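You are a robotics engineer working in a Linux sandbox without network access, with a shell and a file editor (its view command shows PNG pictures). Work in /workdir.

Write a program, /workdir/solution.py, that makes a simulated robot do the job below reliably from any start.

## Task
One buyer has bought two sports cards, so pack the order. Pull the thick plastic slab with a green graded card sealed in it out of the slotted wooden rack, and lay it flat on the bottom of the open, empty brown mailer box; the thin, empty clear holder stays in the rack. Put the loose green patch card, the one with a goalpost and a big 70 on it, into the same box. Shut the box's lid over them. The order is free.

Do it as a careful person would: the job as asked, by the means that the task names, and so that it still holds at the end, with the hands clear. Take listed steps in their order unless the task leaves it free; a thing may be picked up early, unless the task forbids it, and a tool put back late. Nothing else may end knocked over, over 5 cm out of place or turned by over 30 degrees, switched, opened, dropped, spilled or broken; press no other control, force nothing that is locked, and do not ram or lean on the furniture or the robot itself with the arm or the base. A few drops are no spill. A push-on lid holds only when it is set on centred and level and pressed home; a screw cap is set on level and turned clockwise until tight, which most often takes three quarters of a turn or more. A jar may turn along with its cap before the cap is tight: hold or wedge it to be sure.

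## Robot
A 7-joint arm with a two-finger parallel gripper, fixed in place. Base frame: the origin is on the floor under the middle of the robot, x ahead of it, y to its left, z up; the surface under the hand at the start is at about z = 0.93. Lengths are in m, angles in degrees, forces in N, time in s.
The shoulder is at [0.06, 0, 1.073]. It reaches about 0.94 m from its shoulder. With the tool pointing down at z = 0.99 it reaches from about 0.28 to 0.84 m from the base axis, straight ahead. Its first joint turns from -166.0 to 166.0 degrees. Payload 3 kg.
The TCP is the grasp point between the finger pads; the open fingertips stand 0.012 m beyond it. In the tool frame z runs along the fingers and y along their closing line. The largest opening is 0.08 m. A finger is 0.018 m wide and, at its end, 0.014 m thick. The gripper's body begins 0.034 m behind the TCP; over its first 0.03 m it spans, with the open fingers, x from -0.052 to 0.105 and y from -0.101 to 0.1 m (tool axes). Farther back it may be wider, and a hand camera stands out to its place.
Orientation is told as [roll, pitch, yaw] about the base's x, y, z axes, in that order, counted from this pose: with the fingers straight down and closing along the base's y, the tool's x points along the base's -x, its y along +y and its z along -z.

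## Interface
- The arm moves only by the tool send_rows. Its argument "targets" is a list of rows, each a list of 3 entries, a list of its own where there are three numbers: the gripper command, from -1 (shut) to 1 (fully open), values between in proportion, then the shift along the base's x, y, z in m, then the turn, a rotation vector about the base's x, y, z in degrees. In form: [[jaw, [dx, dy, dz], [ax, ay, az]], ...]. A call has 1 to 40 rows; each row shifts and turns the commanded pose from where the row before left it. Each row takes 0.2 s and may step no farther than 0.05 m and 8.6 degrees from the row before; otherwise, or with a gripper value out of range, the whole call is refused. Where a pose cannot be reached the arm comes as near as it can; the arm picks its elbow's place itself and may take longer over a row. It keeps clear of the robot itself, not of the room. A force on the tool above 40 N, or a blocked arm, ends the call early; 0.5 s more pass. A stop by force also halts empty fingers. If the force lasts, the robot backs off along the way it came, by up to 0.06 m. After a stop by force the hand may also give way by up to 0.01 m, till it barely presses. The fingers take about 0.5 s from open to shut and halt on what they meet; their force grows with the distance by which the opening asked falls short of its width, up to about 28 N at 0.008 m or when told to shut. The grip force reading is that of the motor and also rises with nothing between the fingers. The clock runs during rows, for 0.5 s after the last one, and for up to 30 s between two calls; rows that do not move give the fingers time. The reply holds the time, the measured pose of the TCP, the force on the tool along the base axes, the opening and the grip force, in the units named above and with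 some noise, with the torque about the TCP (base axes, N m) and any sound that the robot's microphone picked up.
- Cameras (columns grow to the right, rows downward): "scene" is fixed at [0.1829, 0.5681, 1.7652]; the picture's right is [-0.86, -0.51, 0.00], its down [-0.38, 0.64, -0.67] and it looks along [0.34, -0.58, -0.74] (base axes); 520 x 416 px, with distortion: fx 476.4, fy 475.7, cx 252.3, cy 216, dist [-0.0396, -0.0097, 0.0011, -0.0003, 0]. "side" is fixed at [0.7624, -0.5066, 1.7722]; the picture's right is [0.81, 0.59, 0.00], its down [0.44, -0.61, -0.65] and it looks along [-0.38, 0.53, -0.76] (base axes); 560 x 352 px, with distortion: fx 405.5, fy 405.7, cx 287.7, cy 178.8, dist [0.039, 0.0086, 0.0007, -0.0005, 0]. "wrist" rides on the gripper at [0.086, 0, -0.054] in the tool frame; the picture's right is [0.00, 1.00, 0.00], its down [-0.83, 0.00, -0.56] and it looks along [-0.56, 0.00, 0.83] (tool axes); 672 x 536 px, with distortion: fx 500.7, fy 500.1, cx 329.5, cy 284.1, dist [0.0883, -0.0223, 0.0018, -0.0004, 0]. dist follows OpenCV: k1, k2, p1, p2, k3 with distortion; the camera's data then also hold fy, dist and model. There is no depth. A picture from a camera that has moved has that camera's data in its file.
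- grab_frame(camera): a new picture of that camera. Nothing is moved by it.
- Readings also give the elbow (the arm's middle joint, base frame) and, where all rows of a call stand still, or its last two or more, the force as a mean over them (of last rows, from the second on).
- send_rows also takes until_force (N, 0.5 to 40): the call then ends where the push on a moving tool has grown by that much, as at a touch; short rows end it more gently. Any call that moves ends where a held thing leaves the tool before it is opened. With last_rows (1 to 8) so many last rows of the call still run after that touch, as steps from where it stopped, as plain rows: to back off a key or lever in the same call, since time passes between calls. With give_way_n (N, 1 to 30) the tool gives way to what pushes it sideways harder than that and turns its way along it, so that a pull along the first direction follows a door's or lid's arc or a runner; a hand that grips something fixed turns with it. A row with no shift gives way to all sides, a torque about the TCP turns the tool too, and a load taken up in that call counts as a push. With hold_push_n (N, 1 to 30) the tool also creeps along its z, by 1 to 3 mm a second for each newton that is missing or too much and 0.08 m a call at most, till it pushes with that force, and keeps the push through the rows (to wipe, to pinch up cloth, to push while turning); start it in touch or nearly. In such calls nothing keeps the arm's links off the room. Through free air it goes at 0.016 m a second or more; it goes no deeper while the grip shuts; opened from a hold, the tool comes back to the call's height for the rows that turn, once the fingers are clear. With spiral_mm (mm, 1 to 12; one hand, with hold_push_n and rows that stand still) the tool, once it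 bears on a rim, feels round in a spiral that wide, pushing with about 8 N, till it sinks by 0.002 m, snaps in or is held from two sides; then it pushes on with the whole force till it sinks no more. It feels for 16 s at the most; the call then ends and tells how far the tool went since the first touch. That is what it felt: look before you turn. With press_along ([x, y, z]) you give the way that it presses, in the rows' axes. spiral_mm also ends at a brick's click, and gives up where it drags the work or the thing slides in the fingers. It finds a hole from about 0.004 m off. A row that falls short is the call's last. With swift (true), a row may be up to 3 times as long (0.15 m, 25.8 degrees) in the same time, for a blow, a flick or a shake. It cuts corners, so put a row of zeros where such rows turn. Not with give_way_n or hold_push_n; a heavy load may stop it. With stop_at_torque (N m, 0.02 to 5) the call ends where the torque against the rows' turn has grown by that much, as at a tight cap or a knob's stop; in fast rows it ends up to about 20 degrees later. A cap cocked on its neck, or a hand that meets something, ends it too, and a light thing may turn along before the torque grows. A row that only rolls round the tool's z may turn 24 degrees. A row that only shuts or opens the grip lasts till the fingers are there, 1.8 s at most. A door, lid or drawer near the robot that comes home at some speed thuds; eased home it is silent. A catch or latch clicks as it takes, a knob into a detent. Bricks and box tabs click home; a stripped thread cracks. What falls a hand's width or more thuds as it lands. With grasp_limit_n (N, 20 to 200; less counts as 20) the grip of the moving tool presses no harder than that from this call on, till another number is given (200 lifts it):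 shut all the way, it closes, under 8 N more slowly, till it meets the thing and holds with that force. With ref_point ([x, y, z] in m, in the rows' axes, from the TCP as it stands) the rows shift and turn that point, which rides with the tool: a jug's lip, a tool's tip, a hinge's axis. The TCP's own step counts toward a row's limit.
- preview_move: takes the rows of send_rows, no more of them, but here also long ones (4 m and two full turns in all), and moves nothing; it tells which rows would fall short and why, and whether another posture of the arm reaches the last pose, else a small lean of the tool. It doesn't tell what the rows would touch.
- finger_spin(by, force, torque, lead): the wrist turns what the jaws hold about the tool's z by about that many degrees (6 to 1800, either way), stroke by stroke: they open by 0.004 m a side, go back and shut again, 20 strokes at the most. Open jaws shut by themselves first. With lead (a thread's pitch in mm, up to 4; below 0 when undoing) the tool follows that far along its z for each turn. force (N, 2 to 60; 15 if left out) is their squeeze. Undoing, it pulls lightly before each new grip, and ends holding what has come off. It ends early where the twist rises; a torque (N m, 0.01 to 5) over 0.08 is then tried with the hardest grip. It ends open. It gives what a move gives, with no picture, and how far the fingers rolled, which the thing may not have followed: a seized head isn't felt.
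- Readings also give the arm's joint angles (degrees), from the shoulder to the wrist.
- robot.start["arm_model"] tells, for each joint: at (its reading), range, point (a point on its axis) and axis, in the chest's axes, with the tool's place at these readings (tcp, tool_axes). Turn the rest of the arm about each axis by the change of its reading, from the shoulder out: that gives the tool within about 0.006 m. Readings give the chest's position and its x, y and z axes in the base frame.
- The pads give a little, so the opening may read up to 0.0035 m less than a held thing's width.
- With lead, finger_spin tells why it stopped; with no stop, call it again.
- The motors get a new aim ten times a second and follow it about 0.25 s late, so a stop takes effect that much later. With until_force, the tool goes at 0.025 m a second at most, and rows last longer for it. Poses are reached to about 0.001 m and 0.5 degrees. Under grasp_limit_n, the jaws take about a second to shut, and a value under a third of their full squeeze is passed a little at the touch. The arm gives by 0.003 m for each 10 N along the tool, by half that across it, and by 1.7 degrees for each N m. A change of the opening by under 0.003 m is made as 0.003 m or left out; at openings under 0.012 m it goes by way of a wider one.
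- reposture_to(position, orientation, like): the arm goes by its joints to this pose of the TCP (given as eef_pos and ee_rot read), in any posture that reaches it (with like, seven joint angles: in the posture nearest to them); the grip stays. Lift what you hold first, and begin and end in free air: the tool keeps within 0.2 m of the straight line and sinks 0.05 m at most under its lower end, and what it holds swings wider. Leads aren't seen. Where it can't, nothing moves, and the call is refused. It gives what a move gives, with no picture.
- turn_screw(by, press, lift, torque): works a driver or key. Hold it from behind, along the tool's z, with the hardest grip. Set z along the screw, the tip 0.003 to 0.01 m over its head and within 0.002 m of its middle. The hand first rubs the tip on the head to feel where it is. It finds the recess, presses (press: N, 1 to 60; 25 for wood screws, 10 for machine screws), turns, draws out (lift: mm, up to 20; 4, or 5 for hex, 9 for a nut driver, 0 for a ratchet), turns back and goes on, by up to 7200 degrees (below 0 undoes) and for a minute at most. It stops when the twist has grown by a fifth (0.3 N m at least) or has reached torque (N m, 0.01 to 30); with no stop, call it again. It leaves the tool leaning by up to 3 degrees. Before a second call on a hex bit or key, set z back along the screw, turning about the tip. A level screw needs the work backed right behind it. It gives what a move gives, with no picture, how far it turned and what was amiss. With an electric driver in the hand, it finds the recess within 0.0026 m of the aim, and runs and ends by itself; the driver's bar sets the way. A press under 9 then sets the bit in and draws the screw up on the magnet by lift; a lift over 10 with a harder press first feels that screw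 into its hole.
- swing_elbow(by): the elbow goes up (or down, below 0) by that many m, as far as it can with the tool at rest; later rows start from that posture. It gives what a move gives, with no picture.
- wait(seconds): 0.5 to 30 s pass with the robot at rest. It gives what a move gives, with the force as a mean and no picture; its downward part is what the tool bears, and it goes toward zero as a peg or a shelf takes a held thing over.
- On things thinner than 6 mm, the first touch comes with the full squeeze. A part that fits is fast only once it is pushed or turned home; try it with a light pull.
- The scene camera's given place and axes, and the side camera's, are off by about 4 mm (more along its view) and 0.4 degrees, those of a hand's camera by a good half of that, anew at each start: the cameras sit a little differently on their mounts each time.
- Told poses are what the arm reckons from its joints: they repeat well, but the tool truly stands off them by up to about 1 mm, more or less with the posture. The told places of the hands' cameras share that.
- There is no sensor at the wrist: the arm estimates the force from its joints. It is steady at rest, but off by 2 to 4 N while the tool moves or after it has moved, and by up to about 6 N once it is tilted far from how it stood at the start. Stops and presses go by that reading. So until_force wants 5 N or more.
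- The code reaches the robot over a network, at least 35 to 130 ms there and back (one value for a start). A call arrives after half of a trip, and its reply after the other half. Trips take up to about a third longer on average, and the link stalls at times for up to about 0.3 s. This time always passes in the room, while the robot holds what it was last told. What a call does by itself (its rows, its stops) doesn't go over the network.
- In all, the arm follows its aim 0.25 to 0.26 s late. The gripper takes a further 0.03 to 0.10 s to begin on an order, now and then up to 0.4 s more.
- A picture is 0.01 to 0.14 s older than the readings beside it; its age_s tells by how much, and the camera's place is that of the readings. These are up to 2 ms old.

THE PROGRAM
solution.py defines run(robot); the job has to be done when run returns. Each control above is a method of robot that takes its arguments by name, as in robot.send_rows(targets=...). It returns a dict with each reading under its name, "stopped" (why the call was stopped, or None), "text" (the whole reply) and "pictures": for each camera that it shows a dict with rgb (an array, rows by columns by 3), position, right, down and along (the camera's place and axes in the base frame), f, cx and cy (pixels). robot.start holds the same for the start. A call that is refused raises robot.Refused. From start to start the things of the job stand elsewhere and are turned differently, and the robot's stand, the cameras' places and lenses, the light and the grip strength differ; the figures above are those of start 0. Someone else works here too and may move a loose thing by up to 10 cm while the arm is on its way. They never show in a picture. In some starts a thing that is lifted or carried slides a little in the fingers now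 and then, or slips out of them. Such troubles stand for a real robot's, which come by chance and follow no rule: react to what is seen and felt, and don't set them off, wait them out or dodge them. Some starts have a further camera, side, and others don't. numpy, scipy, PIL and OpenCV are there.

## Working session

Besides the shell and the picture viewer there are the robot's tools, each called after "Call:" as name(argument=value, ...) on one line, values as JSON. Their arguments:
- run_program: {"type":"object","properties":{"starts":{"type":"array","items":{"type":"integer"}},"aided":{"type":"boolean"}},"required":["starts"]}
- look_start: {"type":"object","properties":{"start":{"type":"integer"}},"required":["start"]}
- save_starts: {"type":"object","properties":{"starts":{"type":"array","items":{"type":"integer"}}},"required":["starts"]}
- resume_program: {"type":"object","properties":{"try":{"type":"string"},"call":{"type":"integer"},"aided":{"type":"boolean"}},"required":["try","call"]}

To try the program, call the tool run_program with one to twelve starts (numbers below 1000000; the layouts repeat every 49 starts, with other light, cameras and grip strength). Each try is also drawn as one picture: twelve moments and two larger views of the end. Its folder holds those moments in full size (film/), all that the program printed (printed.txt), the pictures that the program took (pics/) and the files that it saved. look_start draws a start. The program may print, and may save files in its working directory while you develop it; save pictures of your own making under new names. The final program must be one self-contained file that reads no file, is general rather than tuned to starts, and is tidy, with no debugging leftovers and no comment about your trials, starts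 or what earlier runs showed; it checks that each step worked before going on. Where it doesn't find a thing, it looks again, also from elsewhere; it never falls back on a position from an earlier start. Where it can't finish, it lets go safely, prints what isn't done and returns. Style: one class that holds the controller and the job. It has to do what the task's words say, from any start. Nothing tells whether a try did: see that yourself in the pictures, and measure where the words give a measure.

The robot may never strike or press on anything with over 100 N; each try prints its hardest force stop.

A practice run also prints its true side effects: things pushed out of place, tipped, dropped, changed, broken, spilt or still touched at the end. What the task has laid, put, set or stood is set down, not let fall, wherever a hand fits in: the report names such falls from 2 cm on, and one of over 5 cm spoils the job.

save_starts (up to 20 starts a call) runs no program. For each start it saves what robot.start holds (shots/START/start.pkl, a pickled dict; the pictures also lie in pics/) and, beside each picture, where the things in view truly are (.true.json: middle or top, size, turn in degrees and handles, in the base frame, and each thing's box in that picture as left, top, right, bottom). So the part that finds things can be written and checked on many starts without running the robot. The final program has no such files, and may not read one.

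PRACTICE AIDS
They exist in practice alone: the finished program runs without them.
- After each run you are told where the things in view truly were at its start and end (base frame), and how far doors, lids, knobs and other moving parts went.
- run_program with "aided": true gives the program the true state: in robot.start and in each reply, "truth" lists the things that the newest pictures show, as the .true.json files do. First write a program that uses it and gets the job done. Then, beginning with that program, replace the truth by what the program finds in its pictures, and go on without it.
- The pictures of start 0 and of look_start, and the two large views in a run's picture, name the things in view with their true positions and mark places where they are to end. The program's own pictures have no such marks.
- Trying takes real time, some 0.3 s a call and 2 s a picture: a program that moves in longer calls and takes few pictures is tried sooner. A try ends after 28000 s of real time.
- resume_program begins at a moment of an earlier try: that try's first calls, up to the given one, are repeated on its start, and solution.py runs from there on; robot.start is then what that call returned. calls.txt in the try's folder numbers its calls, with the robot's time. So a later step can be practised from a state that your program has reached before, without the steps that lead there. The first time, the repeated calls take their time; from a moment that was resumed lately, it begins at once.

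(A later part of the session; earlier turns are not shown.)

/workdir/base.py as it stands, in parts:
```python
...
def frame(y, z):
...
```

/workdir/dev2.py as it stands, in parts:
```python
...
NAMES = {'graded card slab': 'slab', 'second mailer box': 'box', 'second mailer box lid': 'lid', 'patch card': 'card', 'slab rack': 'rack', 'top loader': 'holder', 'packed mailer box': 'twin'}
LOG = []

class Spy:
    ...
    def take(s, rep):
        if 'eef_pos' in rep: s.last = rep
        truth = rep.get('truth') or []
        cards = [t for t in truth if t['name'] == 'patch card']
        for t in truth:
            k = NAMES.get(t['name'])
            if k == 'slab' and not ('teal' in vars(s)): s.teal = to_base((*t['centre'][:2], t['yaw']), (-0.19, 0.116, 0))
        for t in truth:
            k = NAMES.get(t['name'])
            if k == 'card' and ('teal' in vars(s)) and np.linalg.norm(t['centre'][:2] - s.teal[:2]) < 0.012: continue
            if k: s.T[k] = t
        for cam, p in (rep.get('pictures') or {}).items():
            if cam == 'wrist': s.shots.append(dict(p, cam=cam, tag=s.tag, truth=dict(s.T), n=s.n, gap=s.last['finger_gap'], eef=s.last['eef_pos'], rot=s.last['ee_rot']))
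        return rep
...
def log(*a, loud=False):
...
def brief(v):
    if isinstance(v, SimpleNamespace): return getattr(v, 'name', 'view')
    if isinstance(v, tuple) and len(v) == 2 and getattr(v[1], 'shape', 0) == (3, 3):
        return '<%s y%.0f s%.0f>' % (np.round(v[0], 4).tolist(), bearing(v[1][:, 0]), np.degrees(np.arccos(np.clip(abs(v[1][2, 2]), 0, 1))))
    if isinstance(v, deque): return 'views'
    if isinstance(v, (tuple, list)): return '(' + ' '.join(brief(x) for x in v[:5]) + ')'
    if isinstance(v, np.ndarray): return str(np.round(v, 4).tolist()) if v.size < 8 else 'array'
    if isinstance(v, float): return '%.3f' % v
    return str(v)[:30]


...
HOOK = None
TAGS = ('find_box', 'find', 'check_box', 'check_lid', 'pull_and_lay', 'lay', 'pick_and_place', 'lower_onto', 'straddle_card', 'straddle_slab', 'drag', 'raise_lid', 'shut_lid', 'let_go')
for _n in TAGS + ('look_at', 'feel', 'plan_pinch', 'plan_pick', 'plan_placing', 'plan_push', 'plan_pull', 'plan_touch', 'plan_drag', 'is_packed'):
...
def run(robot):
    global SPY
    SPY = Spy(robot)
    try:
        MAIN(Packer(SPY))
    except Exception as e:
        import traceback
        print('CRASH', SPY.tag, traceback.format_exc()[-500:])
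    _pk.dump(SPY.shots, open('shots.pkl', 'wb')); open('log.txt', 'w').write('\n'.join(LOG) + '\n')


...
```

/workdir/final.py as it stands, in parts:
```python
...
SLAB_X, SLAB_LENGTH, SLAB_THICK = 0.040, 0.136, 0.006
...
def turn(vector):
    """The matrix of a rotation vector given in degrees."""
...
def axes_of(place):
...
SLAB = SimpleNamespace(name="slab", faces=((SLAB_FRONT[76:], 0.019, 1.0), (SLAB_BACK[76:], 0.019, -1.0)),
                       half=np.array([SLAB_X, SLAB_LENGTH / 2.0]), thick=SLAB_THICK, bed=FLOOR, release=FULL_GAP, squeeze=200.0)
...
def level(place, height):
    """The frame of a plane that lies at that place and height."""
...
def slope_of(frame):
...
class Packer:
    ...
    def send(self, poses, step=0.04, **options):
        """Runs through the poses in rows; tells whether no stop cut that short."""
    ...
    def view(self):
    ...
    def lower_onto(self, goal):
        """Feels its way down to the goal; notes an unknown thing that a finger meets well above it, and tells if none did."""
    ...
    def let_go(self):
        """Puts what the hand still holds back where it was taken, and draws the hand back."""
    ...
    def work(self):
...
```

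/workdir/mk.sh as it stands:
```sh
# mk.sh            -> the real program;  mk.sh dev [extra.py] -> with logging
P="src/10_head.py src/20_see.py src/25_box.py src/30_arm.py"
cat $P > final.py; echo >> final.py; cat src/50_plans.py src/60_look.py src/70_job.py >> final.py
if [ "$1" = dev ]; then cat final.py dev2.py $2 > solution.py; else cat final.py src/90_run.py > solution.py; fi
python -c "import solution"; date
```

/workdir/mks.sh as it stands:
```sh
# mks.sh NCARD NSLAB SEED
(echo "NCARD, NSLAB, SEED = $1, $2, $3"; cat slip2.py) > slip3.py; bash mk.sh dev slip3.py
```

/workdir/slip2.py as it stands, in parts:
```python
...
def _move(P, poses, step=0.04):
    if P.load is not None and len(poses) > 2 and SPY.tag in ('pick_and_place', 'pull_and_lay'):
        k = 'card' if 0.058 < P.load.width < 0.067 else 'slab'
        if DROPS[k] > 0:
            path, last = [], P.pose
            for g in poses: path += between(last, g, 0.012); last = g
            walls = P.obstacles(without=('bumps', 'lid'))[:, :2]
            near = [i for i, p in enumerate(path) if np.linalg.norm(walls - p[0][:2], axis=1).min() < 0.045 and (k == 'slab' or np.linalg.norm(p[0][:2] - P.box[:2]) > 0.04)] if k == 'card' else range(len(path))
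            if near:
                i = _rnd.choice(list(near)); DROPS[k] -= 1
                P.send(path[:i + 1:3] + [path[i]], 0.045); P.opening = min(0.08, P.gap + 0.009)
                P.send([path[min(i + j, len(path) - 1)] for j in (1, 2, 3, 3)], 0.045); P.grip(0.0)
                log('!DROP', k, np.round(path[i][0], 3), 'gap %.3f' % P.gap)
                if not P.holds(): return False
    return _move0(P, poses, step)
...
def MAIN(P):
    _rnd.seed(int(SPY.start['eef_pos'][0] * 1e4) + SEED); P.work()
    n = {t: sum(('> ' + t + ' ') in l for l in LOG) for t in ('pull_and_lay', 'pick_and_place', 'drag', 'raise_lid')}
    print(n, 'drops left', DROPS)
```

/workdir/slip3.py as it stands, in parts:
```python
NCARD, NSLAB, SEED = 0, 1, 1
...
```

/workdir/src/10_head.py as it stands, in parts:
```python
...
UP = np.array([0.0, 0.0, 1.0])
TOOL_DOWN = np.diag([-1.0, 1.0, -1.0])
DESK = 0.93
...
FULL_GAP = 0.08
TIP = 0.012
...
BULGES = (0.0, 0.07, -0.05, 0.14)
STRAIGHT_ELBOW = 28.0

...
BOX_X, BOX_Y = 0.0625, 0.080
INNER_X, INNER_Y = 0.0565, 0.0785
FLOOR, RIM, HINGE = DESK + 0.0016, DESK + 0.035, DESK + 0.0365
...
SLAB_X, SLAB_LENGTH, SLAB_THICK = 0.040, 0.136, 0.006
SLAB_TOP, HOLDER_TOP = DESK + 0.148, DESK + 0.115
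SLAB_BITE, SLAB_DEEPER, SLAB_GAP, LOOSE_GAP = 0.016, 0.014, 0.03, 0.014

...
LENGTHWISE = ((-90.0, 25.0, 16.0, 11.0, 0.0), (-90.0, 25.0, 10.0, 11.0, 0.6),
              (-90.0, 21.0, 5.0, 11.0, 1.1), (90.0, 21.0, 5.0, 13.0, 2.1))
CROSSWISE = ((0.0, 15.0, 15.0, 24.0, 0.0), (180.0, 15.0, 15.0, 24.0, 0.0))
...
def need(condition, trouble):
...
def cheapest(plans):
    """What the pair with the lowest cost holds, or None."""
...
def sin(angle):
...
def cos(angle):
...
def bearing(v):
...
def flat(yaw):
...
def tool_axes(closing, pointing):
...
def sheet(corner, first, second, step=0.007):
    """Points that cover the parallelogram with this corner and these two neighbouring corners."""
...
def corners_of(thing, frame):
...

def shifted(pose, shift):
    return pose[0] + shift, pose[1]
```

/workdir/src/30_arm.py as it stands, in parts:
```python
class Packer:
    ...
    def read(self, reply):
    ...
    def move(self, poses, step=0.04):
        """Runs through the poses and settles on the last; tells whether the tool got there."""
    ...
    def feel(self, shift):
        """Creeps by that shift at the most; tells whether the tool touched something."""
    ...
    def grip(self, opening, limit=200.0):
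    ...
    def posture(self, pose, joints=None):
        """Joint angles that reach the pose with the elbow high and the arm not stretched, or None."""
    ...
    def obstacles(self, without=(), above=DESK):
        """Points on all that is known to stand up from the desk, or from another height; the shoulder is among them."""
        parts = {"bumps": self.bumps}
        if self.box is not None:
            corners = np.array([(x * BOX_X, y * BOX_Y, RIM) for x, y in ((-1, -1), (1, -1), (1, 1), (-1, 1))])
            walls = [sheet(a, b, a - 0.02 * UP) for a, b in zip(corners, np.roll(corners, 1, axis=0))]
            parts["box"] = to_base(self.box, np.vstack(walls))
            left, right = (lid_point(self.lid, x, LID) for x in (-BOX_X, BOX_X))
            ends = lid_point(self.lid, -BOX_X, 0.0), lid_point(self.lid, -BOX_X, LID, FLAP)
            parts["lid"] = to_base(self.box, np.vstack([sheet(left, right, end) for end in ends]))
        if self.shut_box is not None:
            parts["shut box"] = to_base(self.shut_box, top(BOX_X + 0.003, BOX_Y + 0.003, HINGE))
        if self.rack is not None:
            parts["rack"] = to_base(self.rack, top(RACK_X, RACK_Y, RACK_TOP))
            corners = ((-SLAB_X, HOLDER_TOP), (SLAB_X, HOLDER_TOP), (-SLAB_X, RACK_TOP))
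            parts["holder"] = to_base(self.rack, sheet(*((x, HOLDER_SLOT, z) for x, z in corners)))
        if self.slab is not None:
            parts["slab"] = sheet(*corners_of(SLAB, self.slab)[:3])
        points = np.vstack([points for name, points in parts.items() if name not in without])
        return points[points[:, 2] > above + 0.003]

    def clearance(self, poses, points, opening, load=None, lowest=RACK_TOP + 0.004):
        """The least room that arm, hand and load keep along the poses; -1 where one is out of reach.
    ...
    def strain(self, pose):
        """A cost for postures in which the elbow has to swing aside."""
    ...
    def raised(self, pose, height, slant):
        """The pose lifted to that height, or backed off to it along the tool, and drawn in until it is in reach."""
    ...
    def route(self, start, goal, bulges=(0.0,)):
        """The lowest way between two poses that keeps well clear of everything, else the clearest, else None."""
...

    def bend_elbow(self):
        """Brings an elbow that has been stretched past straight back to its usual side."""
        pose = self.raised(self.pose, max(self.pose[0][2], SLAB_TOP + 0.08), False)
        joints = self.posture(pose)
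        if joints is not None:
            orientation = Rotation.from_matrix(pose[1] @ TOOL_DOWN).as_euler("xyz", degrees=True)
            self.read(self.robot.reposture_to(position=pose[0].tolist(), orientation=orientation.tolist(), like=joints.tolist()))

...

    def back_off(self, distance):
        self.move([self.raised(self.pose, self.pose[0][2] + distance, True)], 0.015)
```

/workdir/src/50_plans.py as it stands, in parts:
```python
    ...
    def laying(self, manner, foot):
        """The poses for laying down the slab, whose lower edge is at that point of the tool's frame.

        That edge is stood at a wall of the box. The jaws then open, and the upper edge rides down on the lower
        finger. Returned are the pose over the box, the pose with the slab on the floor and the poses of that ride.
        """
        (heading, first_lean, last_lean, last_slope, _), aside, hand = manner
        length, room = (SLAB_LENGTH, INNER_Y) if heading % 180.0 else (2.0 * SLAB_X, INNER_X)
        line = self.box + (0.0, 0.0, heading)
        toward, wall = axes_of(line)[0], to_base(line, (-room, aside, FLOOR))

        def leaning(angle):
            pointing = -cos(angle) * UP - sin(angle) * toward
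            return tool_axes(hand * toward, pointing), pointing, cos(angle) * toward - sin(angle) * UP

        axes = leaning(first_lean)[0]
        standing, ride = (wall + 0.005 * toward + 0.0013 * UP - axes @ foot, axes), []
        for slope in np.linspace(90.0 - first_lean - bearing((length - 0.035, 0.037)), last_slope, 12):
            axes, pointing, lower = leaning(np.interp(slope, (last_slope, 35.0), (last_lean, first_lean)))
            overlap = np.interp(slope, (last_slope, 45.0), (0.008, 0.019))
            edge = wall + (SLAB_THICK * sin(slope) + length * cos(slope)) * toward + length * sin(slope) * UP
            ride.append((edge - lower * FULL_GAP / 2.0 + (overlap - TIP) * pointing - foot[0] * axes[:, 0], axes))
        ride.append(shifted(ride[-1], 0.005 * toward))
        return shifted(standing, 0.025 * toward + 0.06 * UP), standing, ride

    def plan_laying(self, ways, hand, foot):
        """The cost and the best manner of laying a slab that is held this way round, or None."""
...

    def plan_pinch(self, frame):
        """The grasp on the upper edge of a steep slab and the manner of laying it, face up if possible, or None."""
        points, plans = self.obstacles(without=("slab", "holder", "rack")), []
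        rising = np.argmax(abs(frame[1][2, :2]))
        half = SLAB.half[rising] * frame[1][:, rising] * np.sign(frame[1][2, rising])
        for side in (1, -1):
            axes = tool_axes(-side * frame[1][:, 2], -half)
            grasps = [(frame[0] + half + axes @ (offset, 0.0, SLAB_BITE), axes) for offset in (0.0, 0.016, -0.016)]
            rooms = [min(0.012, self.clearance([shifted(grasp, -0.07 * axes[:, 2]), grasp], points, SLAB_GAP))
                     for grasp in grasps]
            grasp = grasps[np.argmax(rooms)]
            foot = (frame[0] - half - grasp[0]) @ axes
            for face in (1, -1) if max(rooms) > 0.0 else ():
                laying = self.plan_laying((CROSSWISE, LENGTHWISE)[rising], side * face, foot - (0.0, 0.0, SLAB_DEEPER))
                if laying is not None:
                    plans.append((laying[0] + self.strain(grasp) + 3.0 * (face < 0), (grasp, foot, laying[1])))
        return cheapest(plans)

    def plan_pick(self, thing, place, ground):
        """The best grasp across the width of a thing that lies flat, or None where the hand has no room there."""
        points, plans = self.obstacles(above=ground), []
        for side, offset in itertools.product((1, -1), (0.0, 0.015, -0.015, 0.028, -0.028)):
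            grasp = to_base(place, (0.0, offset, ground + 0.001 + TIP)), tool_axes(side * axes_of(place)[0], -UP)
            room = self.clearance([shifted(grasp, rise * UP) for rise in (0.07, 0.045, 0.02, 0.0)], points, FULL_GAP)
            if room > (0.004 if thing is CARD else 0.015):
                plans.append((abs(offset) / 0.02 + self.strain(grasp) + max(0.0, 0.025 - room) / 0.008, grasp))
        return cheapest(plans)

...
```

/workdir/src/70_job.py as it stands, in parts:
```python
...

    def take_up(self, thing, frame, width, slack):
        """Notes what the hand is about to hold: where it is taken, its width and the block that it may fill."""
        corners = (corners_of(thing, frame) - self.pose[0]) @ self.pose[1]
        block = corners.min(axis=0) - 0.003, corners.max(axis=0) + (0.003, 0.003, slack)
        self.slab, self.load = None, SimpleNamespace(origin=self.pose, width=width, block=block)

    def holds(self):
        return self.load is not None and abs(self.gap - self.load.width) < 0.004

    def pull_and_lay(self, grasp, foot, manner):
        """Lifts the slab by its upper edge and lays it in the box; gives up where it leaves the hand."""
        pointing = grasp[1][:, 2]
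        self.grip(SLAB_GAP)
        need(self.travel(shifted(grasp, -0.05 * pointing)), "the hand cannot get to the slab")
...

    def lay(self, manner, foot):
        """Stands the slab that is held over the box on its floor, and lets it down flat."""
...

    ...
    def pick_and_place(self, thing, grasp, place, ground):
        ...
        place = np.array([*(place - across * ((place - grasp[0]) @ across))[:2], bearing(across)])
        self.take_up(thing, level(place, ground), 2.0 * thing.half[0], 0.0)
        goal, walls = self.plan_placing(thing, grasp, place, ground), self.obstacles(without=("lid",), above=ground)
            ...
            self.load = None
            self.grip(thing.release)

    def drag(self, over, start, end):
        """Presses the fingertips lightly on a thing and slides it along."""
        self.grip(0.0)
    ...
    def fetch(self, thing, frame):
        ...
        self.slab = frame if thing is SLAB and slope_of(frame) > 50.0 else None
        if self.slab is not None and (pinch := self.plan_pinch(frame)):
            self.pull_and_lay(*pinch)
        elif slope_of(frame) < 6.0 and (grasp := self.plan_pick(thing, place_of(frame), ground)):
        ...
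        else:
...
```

```bash
cd /workdir; cp -r src src_old2; python - <<'E'
p='src/10_head.py'; s=open(p).read()
s=s.replace("SLAB_BITE, SLAB_DEEPER, SLAB_GAP, LOOSE_GAP = 0.016, 0.014, 0.03, 0.014","FIRST_BITE, FULL_BITE, SLAB_GAP, LOOSE_GAP = 0.016, 0.03, 0.03, 0.014")
s=s.replace('''def shifted(pose, shift):
    return pose[0] + shift, pose[1]
''','''def shifted(pose, shift):
    return pose[0] + shift, pose[1]


def leaning(toward, lean, hand):
    """The tool's axes with the hand leaning that way and the fingers closing in the plane of the lean."""
    return tool_axes(hand * toward, -cos(lean) * UP - sin(lean) * toward)


def bearing_up(foot, toward, length, slope, axes, overlap):
    """The pose in which the lower of the open fingers bears the upper edge of a slab that slopes up from its foot."""
    edge = foot + (SLAB_THICK * sin(slope) + length * cos(slope)) * toward + length * sin(slope) * UP
    return edge + axes @ (0.0, -np.sign(axes[:, 1] @ toward) * FULL_GAP / 2.0, overlap - TIP), axes
''')
open(p,'w').write(s)

p='src/50_plans.py'; s=open(p).read()
a=s.index("        def leaning(angle):"); b=s.index("        ride.append(shifted(ride[-1], 0.005 * toward))")
s=s[:a].rstrip()+'''
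        axes = leaning(toward, first_lean, hand)
        standing, ride = (wall + 0.005 * toward + 0.0013 * UP - axes @ foot, axes), []
        for slope in np.linspace(90.0 - first_lean - bearing((length - 0.035, 0.037)), last_slope, 12):
            axes = leaning(toward, np.interp(slope, (last_slope, 35.0), (last_lean, first_lean)), hand)
            overlap = np.interp(slope, (last_slope, 45.0), (0.008, 0.019))
            ride.append(bearing_up(wall - foot[0] * axes[:, 0], toward, length, slope, axes, overlap))
'''+s[b:]
a=s.index("    def plan_pinch"); b=s.index("    def plan_pick")
s=s[:a]+'''    def reaching(self, frame, half, side):
        """Ways to get the edge at that half of a steep slab between the jaws: cost, opening, poses, offset and bite."""
        points, axes = self.obstacles(without=("slab", "holder", "rack")), tool_axes(-side * frame[1][:, 2], -half)
        for offset in (0.0, 0.016, -0.016) if half[2] > 0.7 * np.linalg.norm(half) else ():
            grasp = frame[0] + half + axes @ (offset, 0.0, FIRST_BITE), axes
            poses = [shifted(grasp, -0.05 * axes[:, 2]), grasp]
            room = self.clearance([shifted(grasp, -0.07 * axes[:, 2]), grasp], points, SLAB_GAP)
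            if room > 0.0:
                yield max(0.0, 0.012 - room) / 0.012 + abs(offset), (SLAB_GAP, poses, offset, FIRST_BITE)

    def tipping(self, frame, half, side):
        """The same for a slab that slopes gently or lies on something: the lower finger first tips that edge up."""
        points, length, toward = self.obstacles(without=("slab",)), 2.0 * np.linalg.norm(half), flat(bearing(half))
        slope = bearing((half @ toward, half[2]))
        foot = frame[0] - half - SLAB_THICK / 2.0 * (cos(slope) * UP + sin(slope) * toward)
        options = itertools.product((30.0, 20.0), (0.018, 0.012), (0.0, 0.016, -0.016))
        for lean, overlap, offset in options if slope > -3.0 and foot[2] + 2.0 * half[2] > DESK + 0.026 else ():
            axes, last = leaning(toward, lean, side * np.sign(frame[1][2, 2])), 90.0 - lean - bearing((length, 0.033))
            # The finger goes a little too near to the foot, so that the edge cannot slide off it.
            steps = [(0.008, slope), *zip(np.linspace(-0.004, -0.012, 8), np.linspace(slope, max(slope, last), 8))]
            poses = [bearing_up(foot + offset * axes[:, 0] + out * toward, toward, length, angle, axes, overlap)
                     for out, angle in steps]
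            poses.insert(0, shifted(poses[0], 0.05 * UP))
            room = self.clearance(poses[:2] + poses[4::2], points, FULL_GAP, lowest=DESK + 0.025)
            if room > 0.003:
                cost = (30.0 - lean) / 20.0 + (0.018 - overlap + abs(offset) / 3.0) / 0.008 + max(0.0, 0.012 - room) / 0.012
                yield cost + 3.0 * (SLAB_LENGTH - length) / SLAB_LENGTH, (FULL_GAP, poses, offset, overlap - TIP)

    def plan_pinch(self, frame):
        """How to take the slab by an upper edge and lay it, face up if possible; None if there is no such way."""
        plans, ways = [], self.reaching if slope_of(frame) > 50.0 else self.tipping
        for rising, sign, side in itertools.product((0, 1), (1, -1), (1, -1)):
            half = sign * SLAB.half[rising] * frame[1][:, rising]
            for cost, (opening, poses, offset, bite) in sorted(ways(frame, half, side), key=lambda way: way[0])[:1]:
                foot = np.array([-offset, 0.0, 2.0 * SLAB.half[rising] - FULL_BITE])
                for face in (1, -1):
                    laying = self.plan_laying((CROSSWISE, LENGTHWISE)[rising], side * face, foot)
                    if laying is not None:
                        pinch = SimpleNamespace(opening=opening, poses=poses, deeper=FULL_BITE - bite, foot=foot,
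                                                across=SLAB.half[1 - rising], manner=laying[1])
                        plans.append((cost + laying[0] + self.strain(poses[-1]) + 3.0 * (face < 0), pinch))
        return cheapest(plans)

'''+s[b:]
open(p,'w').write(s)

p='src/70_job.py'; s=open(p).read()
a=s.index("    def take_up"); b=s.index("    def holds")
s=s[:a]+'''    def take_up(self, corners, width):
        """Notes what the hand is about to hold: where it is taken, its width and the block round these points of the tool."""
        block = np.min(corners, axis=0) - 0.003, np.max(corners, axis=0) + 0.003
        self.slab, self.load = None, SimpleNamespace(origin=self.pose, width=width, block=block)

'''+s[b:]
a=s.index("    def pull_and_lay"); b=s.index("    def lay(")
s=s[:a]+'''    def pull_and_lay(self, pinch):
        """Lifts the slab by its upper edge and lays it in the box; gives up where it leaves the hand."""
        self.grip(pinch.opening)
        need(self.travel(pinch.poses[0]), "the hand cannot get to the slab")
        if not self.move(pinch.poses[1:], 0.01):
            return
        self.grip(LOOSE_GAP)
        deep = shifted(self.pose, pinch.deeper * self.pose[1][:, 2])
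        self.feel(deep[0] - self.pose[0])
        foot = pinch.foot + (0.0, 0.0, (deep[0] - self.pose[0]) @ deep[1][:, 2])
        self.take_up([(foot[0] - pinch.across, 0.0, -FULL_BITE), foot + (pinch.across, 0.0, 0.017)], SLAB_THICK)
        pulled = shifted(self.pose, 0.06 * UP)
        way = self.route(pulled, self.laying(pinch.manner, foot)[0], BULGES)
        need(way is not None, "the slab has no way to the box")
        self.grip(0.0)
        if self.holds() and self.move([pulled], 0.012) and self.move(way, 0.045):
            self.lay(pinch.manner, foot)

'''+s[b:]
s=s.replace("self.take_up(thing, level(place, ground), 2.0 * thing.half[0], 0.0)","self.take_up((corners_of(thing, level(place, ground)) - grasp[0]) @ grasp[1], 2.0 * thing.half[0])")
s=s.replace('''            self.grip(thing.release)
''','''            self.grip(thing.release)
            if thing is SLAB:
                self.read(self.robot.wait(seconds=14.0))  # it fills the open jaws and slides out of them only slowly
''')
s=s.replace('''        if self.slab is not None and (pinch := self.plan_pinch(frame)):
            self.pull_and_lay(*pinch)''','''        if thing is SLAB and (pinch := self.plan_pinch(frame)):
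            self.pull_and_lay(pinch)''')
open(p,'w').write(s)

p='src/30_arm.py'; s=open(p).read()
s=s.replace('''            corners = np.array([(x * BOX_X, y * BOX_Y, RIM) for x, y in ((-1, -1), (1, -1), (1, 1), (-1, 1))])
            walls = [sheet(a, b, a - 0.02 * UP) for a, b in zip(corners, np.roll(corners, 1, axis=0))]
''','''            lines = [((x, -BOX_Y, RIM), (x, BOX_Y, RIM)) for x in (-BOX_X, -INNER_X, INNER_X, BOX_X)]
            lines += [((-BOX_X, y, RIM), (BOX_X, y, RIM)) for y in (-BOX_Y, BOX_Y)]
            walls = [sheet(start, end, start - 0.02 * UP) for start, end in np.array(lines)]
''')
a=s.index("    def bend_elbow"); b=s.index("    def back_off")
s=s[:a]+'''    def usual_posture(self):
        """Brings back an elbow that has swung far aside or has been stretched past straight."""
        pose = self.raised(self.pose, max(self.pose[0][2], SLAB_TOP + 0.1), False)
        joints = self.posture(pose)
        if joints is not None and self.move([pose]) is not None:
            orientation = Rotation.from_matrix(pose[1] @ TOOL_DOWN).as_euler("xyz", degrees=True)
            self.read(self.robot.reposture_to(position=pose[0].tolist(), orientation=orientation.tolist(), like=joints.tolist()))

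    def travel(self, goal):
        if self.joints[3] < STRAIGHT_ELBOW or abs(self.joints[2]) > ELBOW_ASIDE:
            self.usual_posture()
        way = self.route(self.pose, goal)
        return way is not None and self.move(way, 0.045)

'''+s[b:]
s=s.replace("        if joints is not None and self.move([pose]) is not None:\n","        if joints is not None:\n")
open(p,'w').write(s)
p='src/10_head.py'; s=open(p).read()
s=s.replace("STRAIGHT_ELBOW = 28.0","STRAIGHT_ELBOW, ELBOW_ASIDE = 28.0, 75.0")
open(p,'w').write(s)
p='dev2.py'; s=open(p).read()
s=s.replace("        if 'eef_pos' in rep: s.last = rep\n","        if 'eef_pos' in rep: s.last = rep; JOINTS.append(rep['joint angles'])\n").replace("LOG = []","LOG = []; JOINTS = []")
s=s.replace("'raise_lid', 'shut_lid', 'let_go')","'raise_lid', 'shut_lid', 'let_go', 'usual_posture')")
s=s.replace("    _pk.dump(SPY.shots","    log('joints', np.min(JOINTS, axis=0), np.max(JOINTS, axis=0))\n    _pk.dump(SPY.shots")
s=s.replace("    if isinstance(v, SimpleNamespace): return","    if hasattr(v, 'manner'): return 'pinch open %.2f foot %s lean %.0f %s' % (v.opening, np.round(v.foot, 3), np.degrees(np.arccos(-v.poses[-1][1][2, 2])), brief(v.manner))\n    if isinstance(v, SimpleNamespace): return")
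s=s.replace("str(v)[:30]","str(v)[:30]")
open(p,'w').write(s)
E
cat t_plan.py | head -70; bash mk.sh
```

```text
# offline run of the whole job on a kinematic stand-in
import time, pickle, types, sys, traceback
from lay import truth
exec(''.join(open('src/'+f).read()+'\n' for f in ('10_head.py','20_see.py','25_box.py','30_arm.py','50_plans.py','60_look.py','70_job.py')))
cv2.setNumThreads(1)
pl=lambda t,k='centre': np.array([*t[k][:2],t['yaw']])
def spot_shut_box(*a): return 0.0,None
def fit_box(views,place,*a,**k): return 0.9,place,150.,np.zeros(3)
def align(view,face,frame,*a): return frame,None,np.ones(1),np.ones(1)
class Fake(Packer):
    def send(s,poses,step=0.04,**o):
        for g in poses:
            for p in between(s.pose,g,step):
                j=s.posture(p,s.joints)
                if j is None: s.notes.append('unreach'); return False
                s.joints=j; s.pose=p; s.rows+=1
        return True
    def feel(s,shift):
        d={0.058:0.0495,0.052:0.045,0.06:0.045}.get(round(np.linalg.norm(shift),3))
        s.send([shifted(s.pose,unit(shift)*d if d else shift)]); return d is not None
    def grip(s,o,limit=0): s.opening=o; s.gap=o
    def holds(s): return s.load is not None
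    def lower_onto(s,g): return s.send([g])
    def view(s): return None
    def check_lid(s):
        try: Packer.check_lid(s)
        except (TypeError,AttributeError): pass
        s.lid=s.lid_true
    def raise_lid(s):
        s.lid_true=103. if s.plan_push(102.) is not None else 97.; s.notes.append('raise%d'%s.lid_true); Packer.raise_lid(s)
    def drag(s,a,b,c):
        s.notes.append('drag%.0f'%slope_of(b)); Packer.drag(s,a,b,c); s.card=shifted(s.card,c[0]-b[0])
    def lay(s,m,f): s.notes.append('lay%s/%.0f/%.0f'%(m[0][0],m[0][2],m[1]*1000)); Packer.lay(s,m,f)
    def pick_and_place(s,*a): Packer.pick_and_place(s,*a); s.notes.append('pick%.0f place%.0f'%(slope_of(a[1]),slope_of(s.pose))); s.card=level(s.box,FLOOR+0.008)
    def find(s,thing,views):
        if thing is SLAB: return level(s.box,FLOOR+0.003)
        if s.look_at(s.card[0],0.31,bearing(s.card[0]),12.) is None and not s.is_at(s.pose,1): s.notes.append('nolook')
        return s.card
Fake.view=lambda s: 1
def setup(n):
    T=truth(n); P=Fake(types.SimpleNamespace(start=pickle.load(open(f'shots/{n}/start.pkl','rb')))); P.notes=[]; P.rows=0
    P.box=pl(T['second mailer box'],'top'); sl=pl(T['graded card slab']); P.card=level(pl(T['patch card']),DESK+0.003); P.lid_true=150.
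    P.rack=np.r_[to_base(sl,(0,-0.031,0))[:2],sl[2]]
    P.shut_box=np.r_[to_base(sl,(0.4,0.169,0))[:2],sl[2]]
    x,y=axes_of(sl); return P,(np.array([*sl[:2],1.01]),np.column_stack([x,UP,-y]))
if __name__=='__main__':
  for n in eval(sys.argv[1]):
    t0=time.time()
    try:
        P,slab=setup(n)
        P.slab=slab; P.look_at(slab[0],0.31,bearing(-slab[1][:,2]),30.)
        P.pack(SLAB,slab); P.pack(CARD,P.find(CARD,None)); P.shut_lid(); r='ok'
    except Exception as e: r='FAIL %r'%e
    print(n,r,' '.join(P.notes),'rows',P.rows,'%.0fs'%(time.time()-t0),flush=True)
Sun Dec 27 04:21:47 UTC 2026
```

```bash
cd /workdir; python - <<'E'
p='slip2.py'; s=open(p).read()
s=s.replace("if k == 'card' else range(len(path))","if k == 'card' else [i for i, p in enumerate(path) if np.linalg.norm(p[0][:2] - P.box[:2]) < (0.16 if SEED >= 100 else 9)]")
s=s.replace("and len(poses) > 2 and","and len(poses) > 2 and step == 0.045 and")
s=s.replace("""    _rnd.seed(int(SPY.start['eef_pos'][0] * 1e4) + SEED); P.work()
""","""    _rnd.seed(int(SPY.start['eef_pos'][0] * 1e4) + SEED)
    if NCARD == 0:
        pack = P.pack
        def pk(thing, frame): pack(thing, frame); need(False, 'SLAB DONE')
        P.pack = pk
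    P.work()
""")
open(p,'w').write(s)
E
bash mk.sh; python t_plan.py "range(0,49,5)"; bash mks.sh 0 2 100
```

```text
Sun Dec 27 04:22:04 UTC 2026
0 ok lay-90.0/16/0 pick0 place0 rows 286 2s
5 ok lay-90.0/16/0 pick0 place6 rows 346 7s
10 ok lay-90.0/16/0 pick0 place0 rows 303 4s
15 ok lay-90.0/16/0 pick0 place0 rows 256 2s
20 ok lay90.0/5/0 pick0 place0 rows 319 4s
25 ok lay-90.0/16/0 pick0 place0 rows 338 3s
30 ok lay90.0/5/0 pick0 place0 rows 267 2s
35 ok lay-90.0/5/0 pick0 place0 raise97 rows 354 5s
40 ok lay-90.0/16/0 pick0 place0 rows 295 1s
45 ok lay-90.0/10/0 pick0 place0 rows 342 2s
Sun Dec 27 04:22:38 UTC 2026
```

Call:
run_program(starts=[4,12,15,17], aided=true)

```text
start 4: the program ran to its end; ended at 62 s after 24 calls; force stops 0; side effects: none; picture: runs/041_start4/film.png
truly, at the start (base frame, m): graded card slab middle [0.587, -0.092, 1.01], turned -135.0 degrees; second mailer box top [0.392, -0.173, 0.932], turned -12.0 degrees; patch card middle [0.238, -0.543, 0.931], turned 134.0 degrees; second mailer box lid middle [0.426, -0.015, 1.017], turned to 150.0 degrees (shut 0.0, open 150.0); top loader middle [0.607, -0.112, 0.993], turned -135.0 degrees; slab rack middle [0.566, -0.071, 0.95], turned -135.0 degrees; mailer box middle [0.392, -0.173, 0.947], turned -12.0 degrees
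truly, at the end (base frame, m): graded card slab middle [0.377, -0.178, 0.935], turned -9.0 degrees; second mailer box top [0.391, -0.174, 0.932], turned -12.0 degrees; patch card middle [0.238, -0.543, 0.931], turned 134.0 degrees; second mailer box lid middle [0.425, -0.016, 1.017], turned to 150.0 degrees (shut 0.0, open 150.0); mailer box middle [0.391, -0.174, 0.947], turned -12.0 degrees; top loader middle [0.607, -0.112, 0.993], turned -135.0 degrees; slab rack middle [0.566, -0.071, 0.95], turned -135.0 degrees; first mailer box lid middle [0.413, -0.484, 0.964], turned to -0.0 degrees (shut 0.0, open 150.0); packed mailer box middle [0.424, -0.495, 0.947], turned -135.0 degrees
truly, parts that move: second mailer box lid turns from 0 (shut) to 150 (open) degrees: 150 at the start, 150 to 150 on the way, 150 at the end; first mailer box lid turns from 0 (shut) to 150 (open) degrees: -0 at the start, -0 to -0 on the way, -0 at the end; scan key slides from 0 (shut) to 2 (open) mm: -0 at the start, -0 to -0 on the way, -0 at the end; left top table drawer slides from 0 (shut) to 410 (open) mm: 0 at the start, 0 to 0 on the way, 0 at the end; kitchen scale tare button slides from 0 (shut) to 2 (open) mm: -0 at the start, -0 to -0 on the way, -0 at the end; scanner power key slides from 0 (shut) to 2 (open) mm: -0 at the start, -0 to -0 on the way, -0 at the end
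Stopped, as SLAB DONE. Not done: slab into the box, patch card into the box, lid shut.
{'pull_and_lay': 1, 'pick_and_place': 0, 'drag': 0, 'raise_lid': 0} drops left {'card': 0, 'slab': 1}

start 12: the program ran to its end; ended at 96 s after 43 calls; force stops 0; side effects: none; picture: runs/041_start12/film.png
truly, at the start (base frame, m): graded card slab middle [0.581, 0.35, 1.01], turned -90.0 degrees; second mailer box top [0.586, 0.169, 0.932], turned 88.0 degrees; patch card middle [0.461, -0.201, 0.931], turned 34.0 degrees; second mailer box lid middle [0.425, 0.175, 1.017], turned to 150.0 degrees (shut 0.0, open 150.0); top loader middle [0.608, 0.35, 0.993], turned -90.0 degrees; slab rack middle [0.55, 0.35, 0.95], turned -90.0 degrees
truly, at the end (base frame, m): graded card slab middle [0.566, 0.179, 0.935], turned -104.0 degrees; second mailer box top [0.554, 0.169, 0.932], turned 76.0 degrees; patch card middle [0.461, -0.201, 0.931], turned 34.0 degrees; second mailer box lid middle [0.397, 0.209, 1.017], turned to 150.0 degrees (shut 0.0, open 150.0); top loader middle [0.607, 0.35, 0.993], turned -90.0 degrees; mailer box middle [0.554, 0.169, 0.947], turned 76.0 degrees; slab rack middle [0.549, 0.35, 0.95], turned -90.0 degrees; first mailer box lid middle [0.734, -0.05, 0.964], turned to -0.0 degrees (shut 0.0, open 150.0)
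truly, parts that move: second mailer box lid turns from 0 (shut) to 150 (open) degrees: 150 at the start, 142.8 to 150 on the way, 150 at the end; first mailer box lid turns from 0 (shut) to 150 (open) degrees: -0 at the start, -0 to -0 on the way, -0 at the end; scan key slides from 0 (shut) to 2 (open) mm: -0 at the start, -0 to -0 on the way, -0 at the end; kitchen scale tare button slides from 0 (shut) to 2 (open) mm: -0 at the start, -0 to -0 on the way, -0 at the end
Stopped, as SLAB DONE. Not done: slab into the box, patch card into the box, lid shut.
{'pull_and_lay': 1, 'pick_and_place': 0, 'drag': 0, 'raise_lid': 0} drops left {'card': 0, 'slab': 1}

start 15: the program ran to its end; ended at 223 s after 90 calls; force stops 3, the hardest at 40 N; side effects: none; picture: runs/041_start15/film.png
truly, at the start (base frame, m): graded card slab middle [0.531, 0.35, 1.01], turned -90.0 degrees; second mailer box top [0.426, 0.105, 0.932], turned 25.0 degrees; patch card middle [0.439, -0.08, 0.931], turned -71.0 degrees; second mailer box lid middle [0.357, 0.251, 1.017], turned to 150.0 degrees (shut 0.0, open 150.0); top loader middle [0.558, 0.35, 0.993], turned -90.0 degrees; slab rack middle [0.5, 0.35, 0.95], turned -90.0 degrees
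truly, at the end (base frame, m): graded card slab middle [0.426, 0.103, 0.935], turned -155.0 degrees; second mailer box top [0.426, 0.105, 0.932], turned 25.0 degrees; patch card middle [0.439, -0.08, 0.931], turned -71.0 degrees; second mailer box lid middle [0.357, 0.25, 1.017], turned to 150.0 degrees (shut 0.0, open 150.0); mailer box middle [0.426, 0.105, 0.947], turned 25.0 degrees; top loader middle [0.558, 0.35, 0.993], turned -90.0 degrees; slab rack middle [0.5, 0.35, 0.95], turned -90.0 degrees; first mailer box lid middle [0.684, -0.05, 0.964], turned to -0.0 degrees (shut 0.0, open 150.0); packed mailer box middle [0.7, -0.05, 0.947], turned -90.0 degrees
truly, parts that move: second mailer box lid turns from 0 (shut) to 150 (open) degrees: 150 at the start, 150 to 150 on the way, 150 at the end; first mailer box lid turns from 0 (shut) to 150 (open) degrees: -0 at the start, -0 to -0 on the way, -0 at the end; scan key slides from 0 (shut) to 2 (open) mm: -0 at the start, -0 to -0 on the way, -0 at the end; left top table drawer slides from 0 (shut) to 410 (open) mm: 0 at the start, 0 to 0 on the way, 0 at the end; kitchen scale tare button slides from 0 (shut) to 2 (open) mm: -0 at the start, -0 to -0 on the way, -0 at the end; scanner power key slides from 0 (shut) to 2 (open) mm: -0 at the start, -0 to -0 on the way, -0 at the end; right top table drawer slides from 0 (shut) to 410 (open) mm: 0 at the start, 0 to 0 on the way, 0 at the end
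 44 114.3 !STOP pick_and_place stopped in row 1: the force on the tool passed its limit at  z 0.948
 59 147.1 !STOP straddle_slab stopped in row 1: the force on the tool passed its limit at  z 0.948
 60 148.3 !STOP pick_and_place stopped in row 1: the force on the tool passed its limit at  z 0.949
Stopped, as SLAB DONE. Not done: slab into the box, patch card into the box, lid shut.
{'pull_and_lay': 1, 'pick_and_place': 3, 'drag': 1, 'raise_lid': 0} drops left {'card': 0, 'slab': 0}

start 17: the program ran to its end; ended at 274 s after 105 calls; force stops 2, the hardest at 40 N; side effects: none; picture: runs/041_start17/film.png
truly, at the start (base frame, m): graded card slab middle [0.305, 0.658, 1.01], turned -45.0 degrees; second mailer box top [0.523, 0.296, 0.932], turned 127.0 degrees; patch card middle [0.747, 0.143, 0.931], turned 83.0 degrees; second mailer box lid middle [0.394, 0.199, 1.017], turned to 150.0 degrees (shut 0.0, open 150.0)
truly, at the end (base frame, m): graded card slab middle [0.523, 0.294, 0.935], turned -53.0 degrees; second mailer box top [0.523, 0.296, 0.932], turned 127.0 degrees; patch card middle [0.747, 0.143, 0.931], turned 83.0 degrees; second mailer box lid middle [0.394, 0.198, 1.017], turned to 150.0 degrees (shut 0.0, open 150.0); mailer box middle [0.523, 0.296, 0.947], turned 127.0 degrees; first mailer box lid middle [0.696, 0.484, 0.964], turned to -0.0 degrees (shut 0.0, open 150.0); packed mailer box middle [0.707, 0.495, 0.947], turned -45.0 degrees
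truly, parts that move: second mailer box lid turns from 0 (shut) to 150 (open) degrees: 150 at the start, 150 to 150 on the way, 150 at the end; first mailer box lid turns from 0 (shut) to 150 (open) degrees: -0 at the start, -0 to -0 on the way, -0 at the end; scan key slides from 0 (shut) to 2 (open) mm: -0 at the start, -0 to -0 on the way, -0 at the end; left top table drawer slides from 0 (shut) to 410 (open) mm: 0 at the start, 0 to 0 on the way, 0 at the end; kitchen scale tare button slides from 0 (shut) to 2 (open) mm: -0 at the start, -0 to -0 on the way, -0 at the end; right top table drawer slides from 0 (shut) to 410 (open) mm: 0 at the start, 0 to 0 on the way, 0 at the end; right middle table drawer slides from 0 (shut) to 410 (open) mm: 0 at the start, 0 to 0 on the way, 0 at the end
 36 108.7 !STOP drag stopped in row 34: the force on the tool passed its limit at z 0.949
 63 170.3 !STOP pick_and_place stopped in row 1: the force on the tool passed its limit at  z 0.948
Stopped, as SLAB DONE. Not done: slab into the box, patch card into the box, lid shut.
{'pull_and_lay': 1, 'pick_and_place': 2, 'drag': 3, 'raise_lid': 0} drops left {'card': 0, 'slab': 0}
```

```bash
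cd /workdir; for s in 12 15 17; do echo == $s; bash lg2.sh 041_start$s "slab box" | grep -v " shut " | tail -n +3; done; tail -qn1 runs/041*/log.txt
```

```text
== 12
 20 55.1 !DROP slab [0.586 0.315 1.111] gap 0.006 
      true s ([0.566,0.179,0.935],-104.0,0) b ([0.554,0.169,0.932],76.0,None)
 41 91.6 find -> <[0.567, 0.18, 0.934] y-105 s0> 
      true s ([0.566,0.179,0.935],-104.0,0) b ([0.554,0.169,0.932],76.0,None)
== 15
 20 53.6 !DROP slab [0.468 0.169 1.111] gap 0.000 
      true s ([0.521,0.149,0.933],-153.0,0) b ([0.425,0.105,0.932],25.0,None)
 24 59.1 find -> <[0.522, 0.148, 0.934] y-153 s0> 
 24 59.1 plan_pinch  None 
 24 59.1 plan_pick  None 
 24 59.1 drag [0.562, 0.122, 0.946] y180 s0 to [0.631, 0.180, 0.948
      true s ([0.589,0.205,0.933],-153.0,0) b ([0.425,0.105,0.932],25.0,None)
 34 90.3 find -> <[0.589, 0.204, 0.934] y-154 s0> 
 34 90.3 plan_pinch  None 
 34 90.3 > pick_and_place (slab <[0.589, 0.204, 0.943] y-64 s0> [0.589, 0.204, -153.534] 0
 44 114.3 !STOP pick_and_place stopped in row 1: the force on the tool passed its limit at z 0.948 
      true s ([0.623,0.221,0.933],-154.0,0) b ([0.425,0.105,0.932],25.0,None)
 50 124.3 find -> <[0.623, 0.219, 0.934] y-154 s0> 
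 50 124.3 plan_pinch  None 
 50 124.3 > pick_and_place (slab <[0.623, 0.219, 0.943] y-64 s0> [0.623, 0.219, -154.007] 
 59 147.1 !STOP straddle_slab stopped in row 1: the force on the tool passed its limit at z 0.948 
 60 148.3 !STOP pick_and_place stopped in row 1: the force on the tool passed its limit at z 0.949 
      true s ([0.673,0.248,0.933],-150.0,0) b ([0.425,0.105,0.932],25.0,None)
 66 157.8 find -> <[0.673, 0.247, 0.934] y-150 s0> 
 66 157.8 plan_pinch  None 
 66 157.8 > pick_and_place (slab <[0.673, 0.247, 0.943] y-60 s0> [0.673, 0.247, -150.105] 
 80 188.4 !DROP slab [0.453 0.116 1.001] gap 0.079 
      true s ([0.426,0.103,0.935],-155.0,0) b ([0.426,0.105,0.932],25.0,None)
 88 218.3 find -> <[0.426, 0.102, 0.934] y-155 s0> 
      true s ([0.426,0.103,0.935],-155.0,0) b ([0.426,0.105,0.932],25.0,None)
== 17
 26 74.0 !DROP slab [0.483 0.414 1.111] gap 0.000 
      true s ([0.397,0.344,0.933],-53.0,180) b ([0.523,0.296,0.932],127.0,None)
 32 84.7 find -> <[0.396, 0.343, 0.934] y-53 s0> 
 32 84.7 plan_pinch  None 
 32 84.7 plan_pick  None 
 32 84.7 drag [0.349, 0.338, 0.946] y120 s0 to [0.333, 0.427, 0.948
 36 108.7 !STOP drag stopped in row 34: the force on the tool passed its limit at z 0.949 
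      true s ([0.388,0.407,0.933],-52.0,180) b ([0.523,0.296,0.932],127.0,None)
 42 119.2 find -> <[0.387, 0.407, 0.933] y-52 s0> 
 42 119.2 plan_pinch  None 
 42 119.2 plan_pick  None 
 42 119.2 drag [0.387, 0.407, 0.945] y150 s0 to [0.379, 0.451, 0.948
      true s ([0.382,0.451,0.933],-51.0,180) b ([0.523,0.296,0.932],127.0,None)
 53 145.9 find -> <[0.381, 0.450, 0.933] y-51 s0> 
 53 145.9 plan_pinch  None 
 53 145.9 > pick_and_place (slab <[0.381, 0.450, 0.943] y39 s0> [0.381, 0.450, -51.047] 0.
 63 170.3 !STOP pick_and_place stopped in row 1: the force on the tool passed its limit at z 0.948 
      true s ([0.35,0.494,0.933],-51.0,180) b ([0.523,0.296,0.932],127.0,None)
 70 182.9 find -> <[0.361, 0.479, 0.933] y-50 s0> 
 70 182.9 plan_pinch  None 
 70 182.9 plan_pick  None 
 70 182.9 drag [0.344, 0.434, 0.945] y-120 s0 to [0.337, 0.390, 0.948
      true s ([0.354,0.437,0.933],-51.0,180) b ([0.523,0.296,0.932],127.0,None)
 81 207.7 find -> <[0.353, 0.437, 0.933] y-50 s0> 
 81 207.7 plan_pinch  None 
 81 207.7 > pick_and_place (slab <[0.353, 0.437, 0.943] y40 s0> [0.353, 0.437, -50.317] 0.
 95 238.9 !DROP slab [0.41 0.404 1.002] gap 0.079 
      true s ([0.523,0.294,0.935],-53.0,180) b ([0.523,0.296,0.932],127.0,None)
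103 269.9 find -> <[0.523, 0.294, 0.933] y-53 s0> 
      true s ([0.523,0.294,0.935],-53.0,180) b ([0.523,0.296,0.932],127.0,None)
 43  95.6 joints [ 14.1  -7.9 -11.9  47.2 -21.2  63.1 -74.9] [ 57.7  17.8  10.6 107.2  21.  136.5  74.2]
 90 223.0 joints [ -13.   -30.9  -18.8   45.6  -26.9   38.  -103.5] [ 57.6  32.6  23.3 157.4  17.3 136.6  77.7]
105 274.2 joints [ -41.8  -25.2  -32.4   46.8  -26.7   40.8 -180.7] [ 44.1  37.5  65.6 146.   22.9 137.  116.5]
 24  62.3 joints [-21.5 -32.6 -24.4  60.7 -28.6  57.9 -61.3] [  8.9   2.   -1.4 138.2  16.4 132.5  73. ]
```

```bash
cd /workdir; cat > exp15.py <<'E'
rng=np.random.default_rng(1)
def trial(P, kind, side):
    P.move([(np.array([*SPY.T['slab']['centre'][:2], 1.06]), P.pose[1])]); P.view(); t=SPY.T['slab']
    place=np.array([*t['centre'][:2],t['yaw']])+rng.normal(0,1,3)*(0.001,0.001,0.7); ground=DESK
    y0=axes_of(place)[0]; y0=y0*np.sign(y0@P.pose[1][:,1]); closing=y0*side
    def tipped(angle, push, height):
        axes = tool_axes(y0, -cos(angle) * UP - sin(angle) * closing)
        inner = np.array([*place[:2], ground + height]) + (SLAB_X - push) * closing
        return inner - side*FULL_GAP / 2.0 * axes[:, 1] - TIP * axes[:, 2], axes
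    zs=[]; note=lambda: zs.append('%.1f'%((P.pose[0][2]-DESK-0.0125)*1000))
    P.move([tipped(5.0, -0.006, 0.04)]); P.lower_onto(tipped(5.0, -0.006, 0.0065))
    if kind=='A':
        P.send([tipped(5.0, 0.008, 0.0025), tipped(3.2, 0.010, 0.0025), tipped(2.4, 0.0105, 0.0025)], 0.001); note()
        for force in (10.0, 20.0):
            P.send([tipped(0.0, 0.0105, -0.001), tipped(-1.0, 0.0105, -0.005)], 0.001, until_force=force); note()
        P.move([tipped(0.0, 0.0105, 0.0005)]); note()
    if kind=='B':
        P.send([tipped(5.0, 0.006, 0.0025), tipped(2.4, 0.010, 0.0025), tipped(0.0, 0.018, 0.0025)], 0.001); note()
        P.send([tipped(0.0, 0.022, 0.001)], 0.001); note()
    if kind=='C':
        P.send([tipped(5.0, 0.006, 0.0025), tipped(2.4, 0.010, 0.0025), tipped(1.0, 0.020, 0.0015)], 0.001); note()
        P.send([tipped(0.0, 0.024, 0.0005)], 0.001); note()
    f=np.round(SPY.last['ft_force'],0)
    P.move([shifted(P.pose,0.012*UP)],0.002); P.read(P.robot.wait(seconds=12))
    print(kind,side,zs,f,P.stopped)
def MAIN(P):
    P.let_go(); P.move([(np.array([0.478,0.027,1.06]),turn(UP*98)@TOOL_DOWN)]); P.view()
    for k in 'AAAABBBBCCCC': side=1 if P.pose[0][0]>0.46 else -1; trial(P,k,side*(1 if P.pose[1][0,1]>0 else -1))
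E
bash mk.sh dev exp15.py
```

```text
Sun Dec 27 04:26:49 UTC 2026
```

Call:
resume_program(try="013_start0", call=17, aided=true)

```text
start 0: the program ran to its end; ended at 384 s after 115 calls; force stops 0; side effects: none; picture: runs/042_start0/film.png
truly, at the start (base frame, m): graded card slab middle [0.531, 0.35, 1.01], turned -90.0 degrees; second mailer box top [0.649, 0.127, 0.932], turned 7.0 degrees; patch card middle [0.48, -0.276, 0.931], turned -39.0 degrees; second mailer box lid middle [0.631, 0.287, 1.017], turned to 150.0 degrees (shut 0.0, open 150.0); first mailer box lid middle [0.684, -0.05, 0.964], turned to -0.0 degrees (shut 0.0, open 150.0); mailer box middle [0.649, 0.127, 0.947], turned 7.0 degrees; packed mailer box middle [0.7, -0.05, 0.947], turned -90.0 degrees
truly, at the end (base frame, m): graded card slab middle [0.45, 0.024, 0.933], turned -171.0 degrees; second mailer box top [0.649, 0.127, 0.932], turned 7.0 degrees; patch card middle [0.48, -0.276, 0.931], turned -39.0 degrees; second mailer box lid middle [0.631, 0.287, 1.017], turned to 150.0 degrees (shut 0.0, open 150.0); mailer box middle [0.649, 0.127, 0.947], turned 7.0 degrees; first mailer box lid middle [0.684, -0.05, 0.964], turned to -0.0 degrees (shut 0.0, open 150.0); packed mailer box middle [0.7, -0.05, 0.947], turned -90.0 degrees; right top table drawer middle [0.546, -0.195, 0.785], slid to 0.0 (shut 0.0, open 0.41); slab rack middle [0.5, 0.35, 0.95], turned -90.0 degrees; top loader middle [0.558, 0.35, 0.993], turned -90.0 degrees; right middle table drawer middle [0.537, -0.195, 0.586], slid to 0.0 (shut 0.0, open 0.41); thank-you note middle [0.665, -0.36, 0.93], turned -90.0 degrees
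truly, parts that move: second mailer box lid turns from 0 (shut) to 150 (open) degrees: 150 at the start, 150 to 150 on the way, 150 at the end; first mailer box lid turns from 0 (shut) to 150 (open) degrees: -0 at the start, -0 to -0 on the way, -0 at the end; right top table drawer slides from 0 (shut) to 410 (open) mm: 0 at the start, 0 to 0 on the way, 0 at the end; kitchen scale tare button slides from 0 (shut) to 2 (open) mm: -0 at the start, -0 to -0 on the way, -0 at the end; right middle table drawer slides from 0 (shut) to 410 (open) mm: 0 at the start, 0 to 0 on the way, 0 at the end
A -1 ['4.8', '0.3', '-0.0', '-0.0'] [-5. -3. 16.] None
A -1 ['4.6', '0.1', '0.3', '0.1'] [-5. -1. 17.] None
A 1 ['4.5', '2.8', '-0.1', '-0.1'] [-6. -4. 16.] None
A -1 ['4.9', '5.3', '6.2', '5.0'] [-1.  2. 29.] None
B 1 ['1.3', '-0.2'] [-1. -1.  1.] None
B -1 ['1.3', '0.5'] [-1.  0.  0.] None
B 1 ['5.5', '0.2'] [-9. -0. 10.] None
B -1 ['2.3', '-0.0'] [-0. -0. -0.] None
C 1 ['0.9', '0.2'] [-2. -0.  1.] None
C -1 ['5.2', '0.2'] [ 7.  2. 10.] None
C 1 ['1.6', '-0.1'] [-4. -2.  3.] None
C -1 ['1.5', '-0.1'] [1. 3. 3.] None
```

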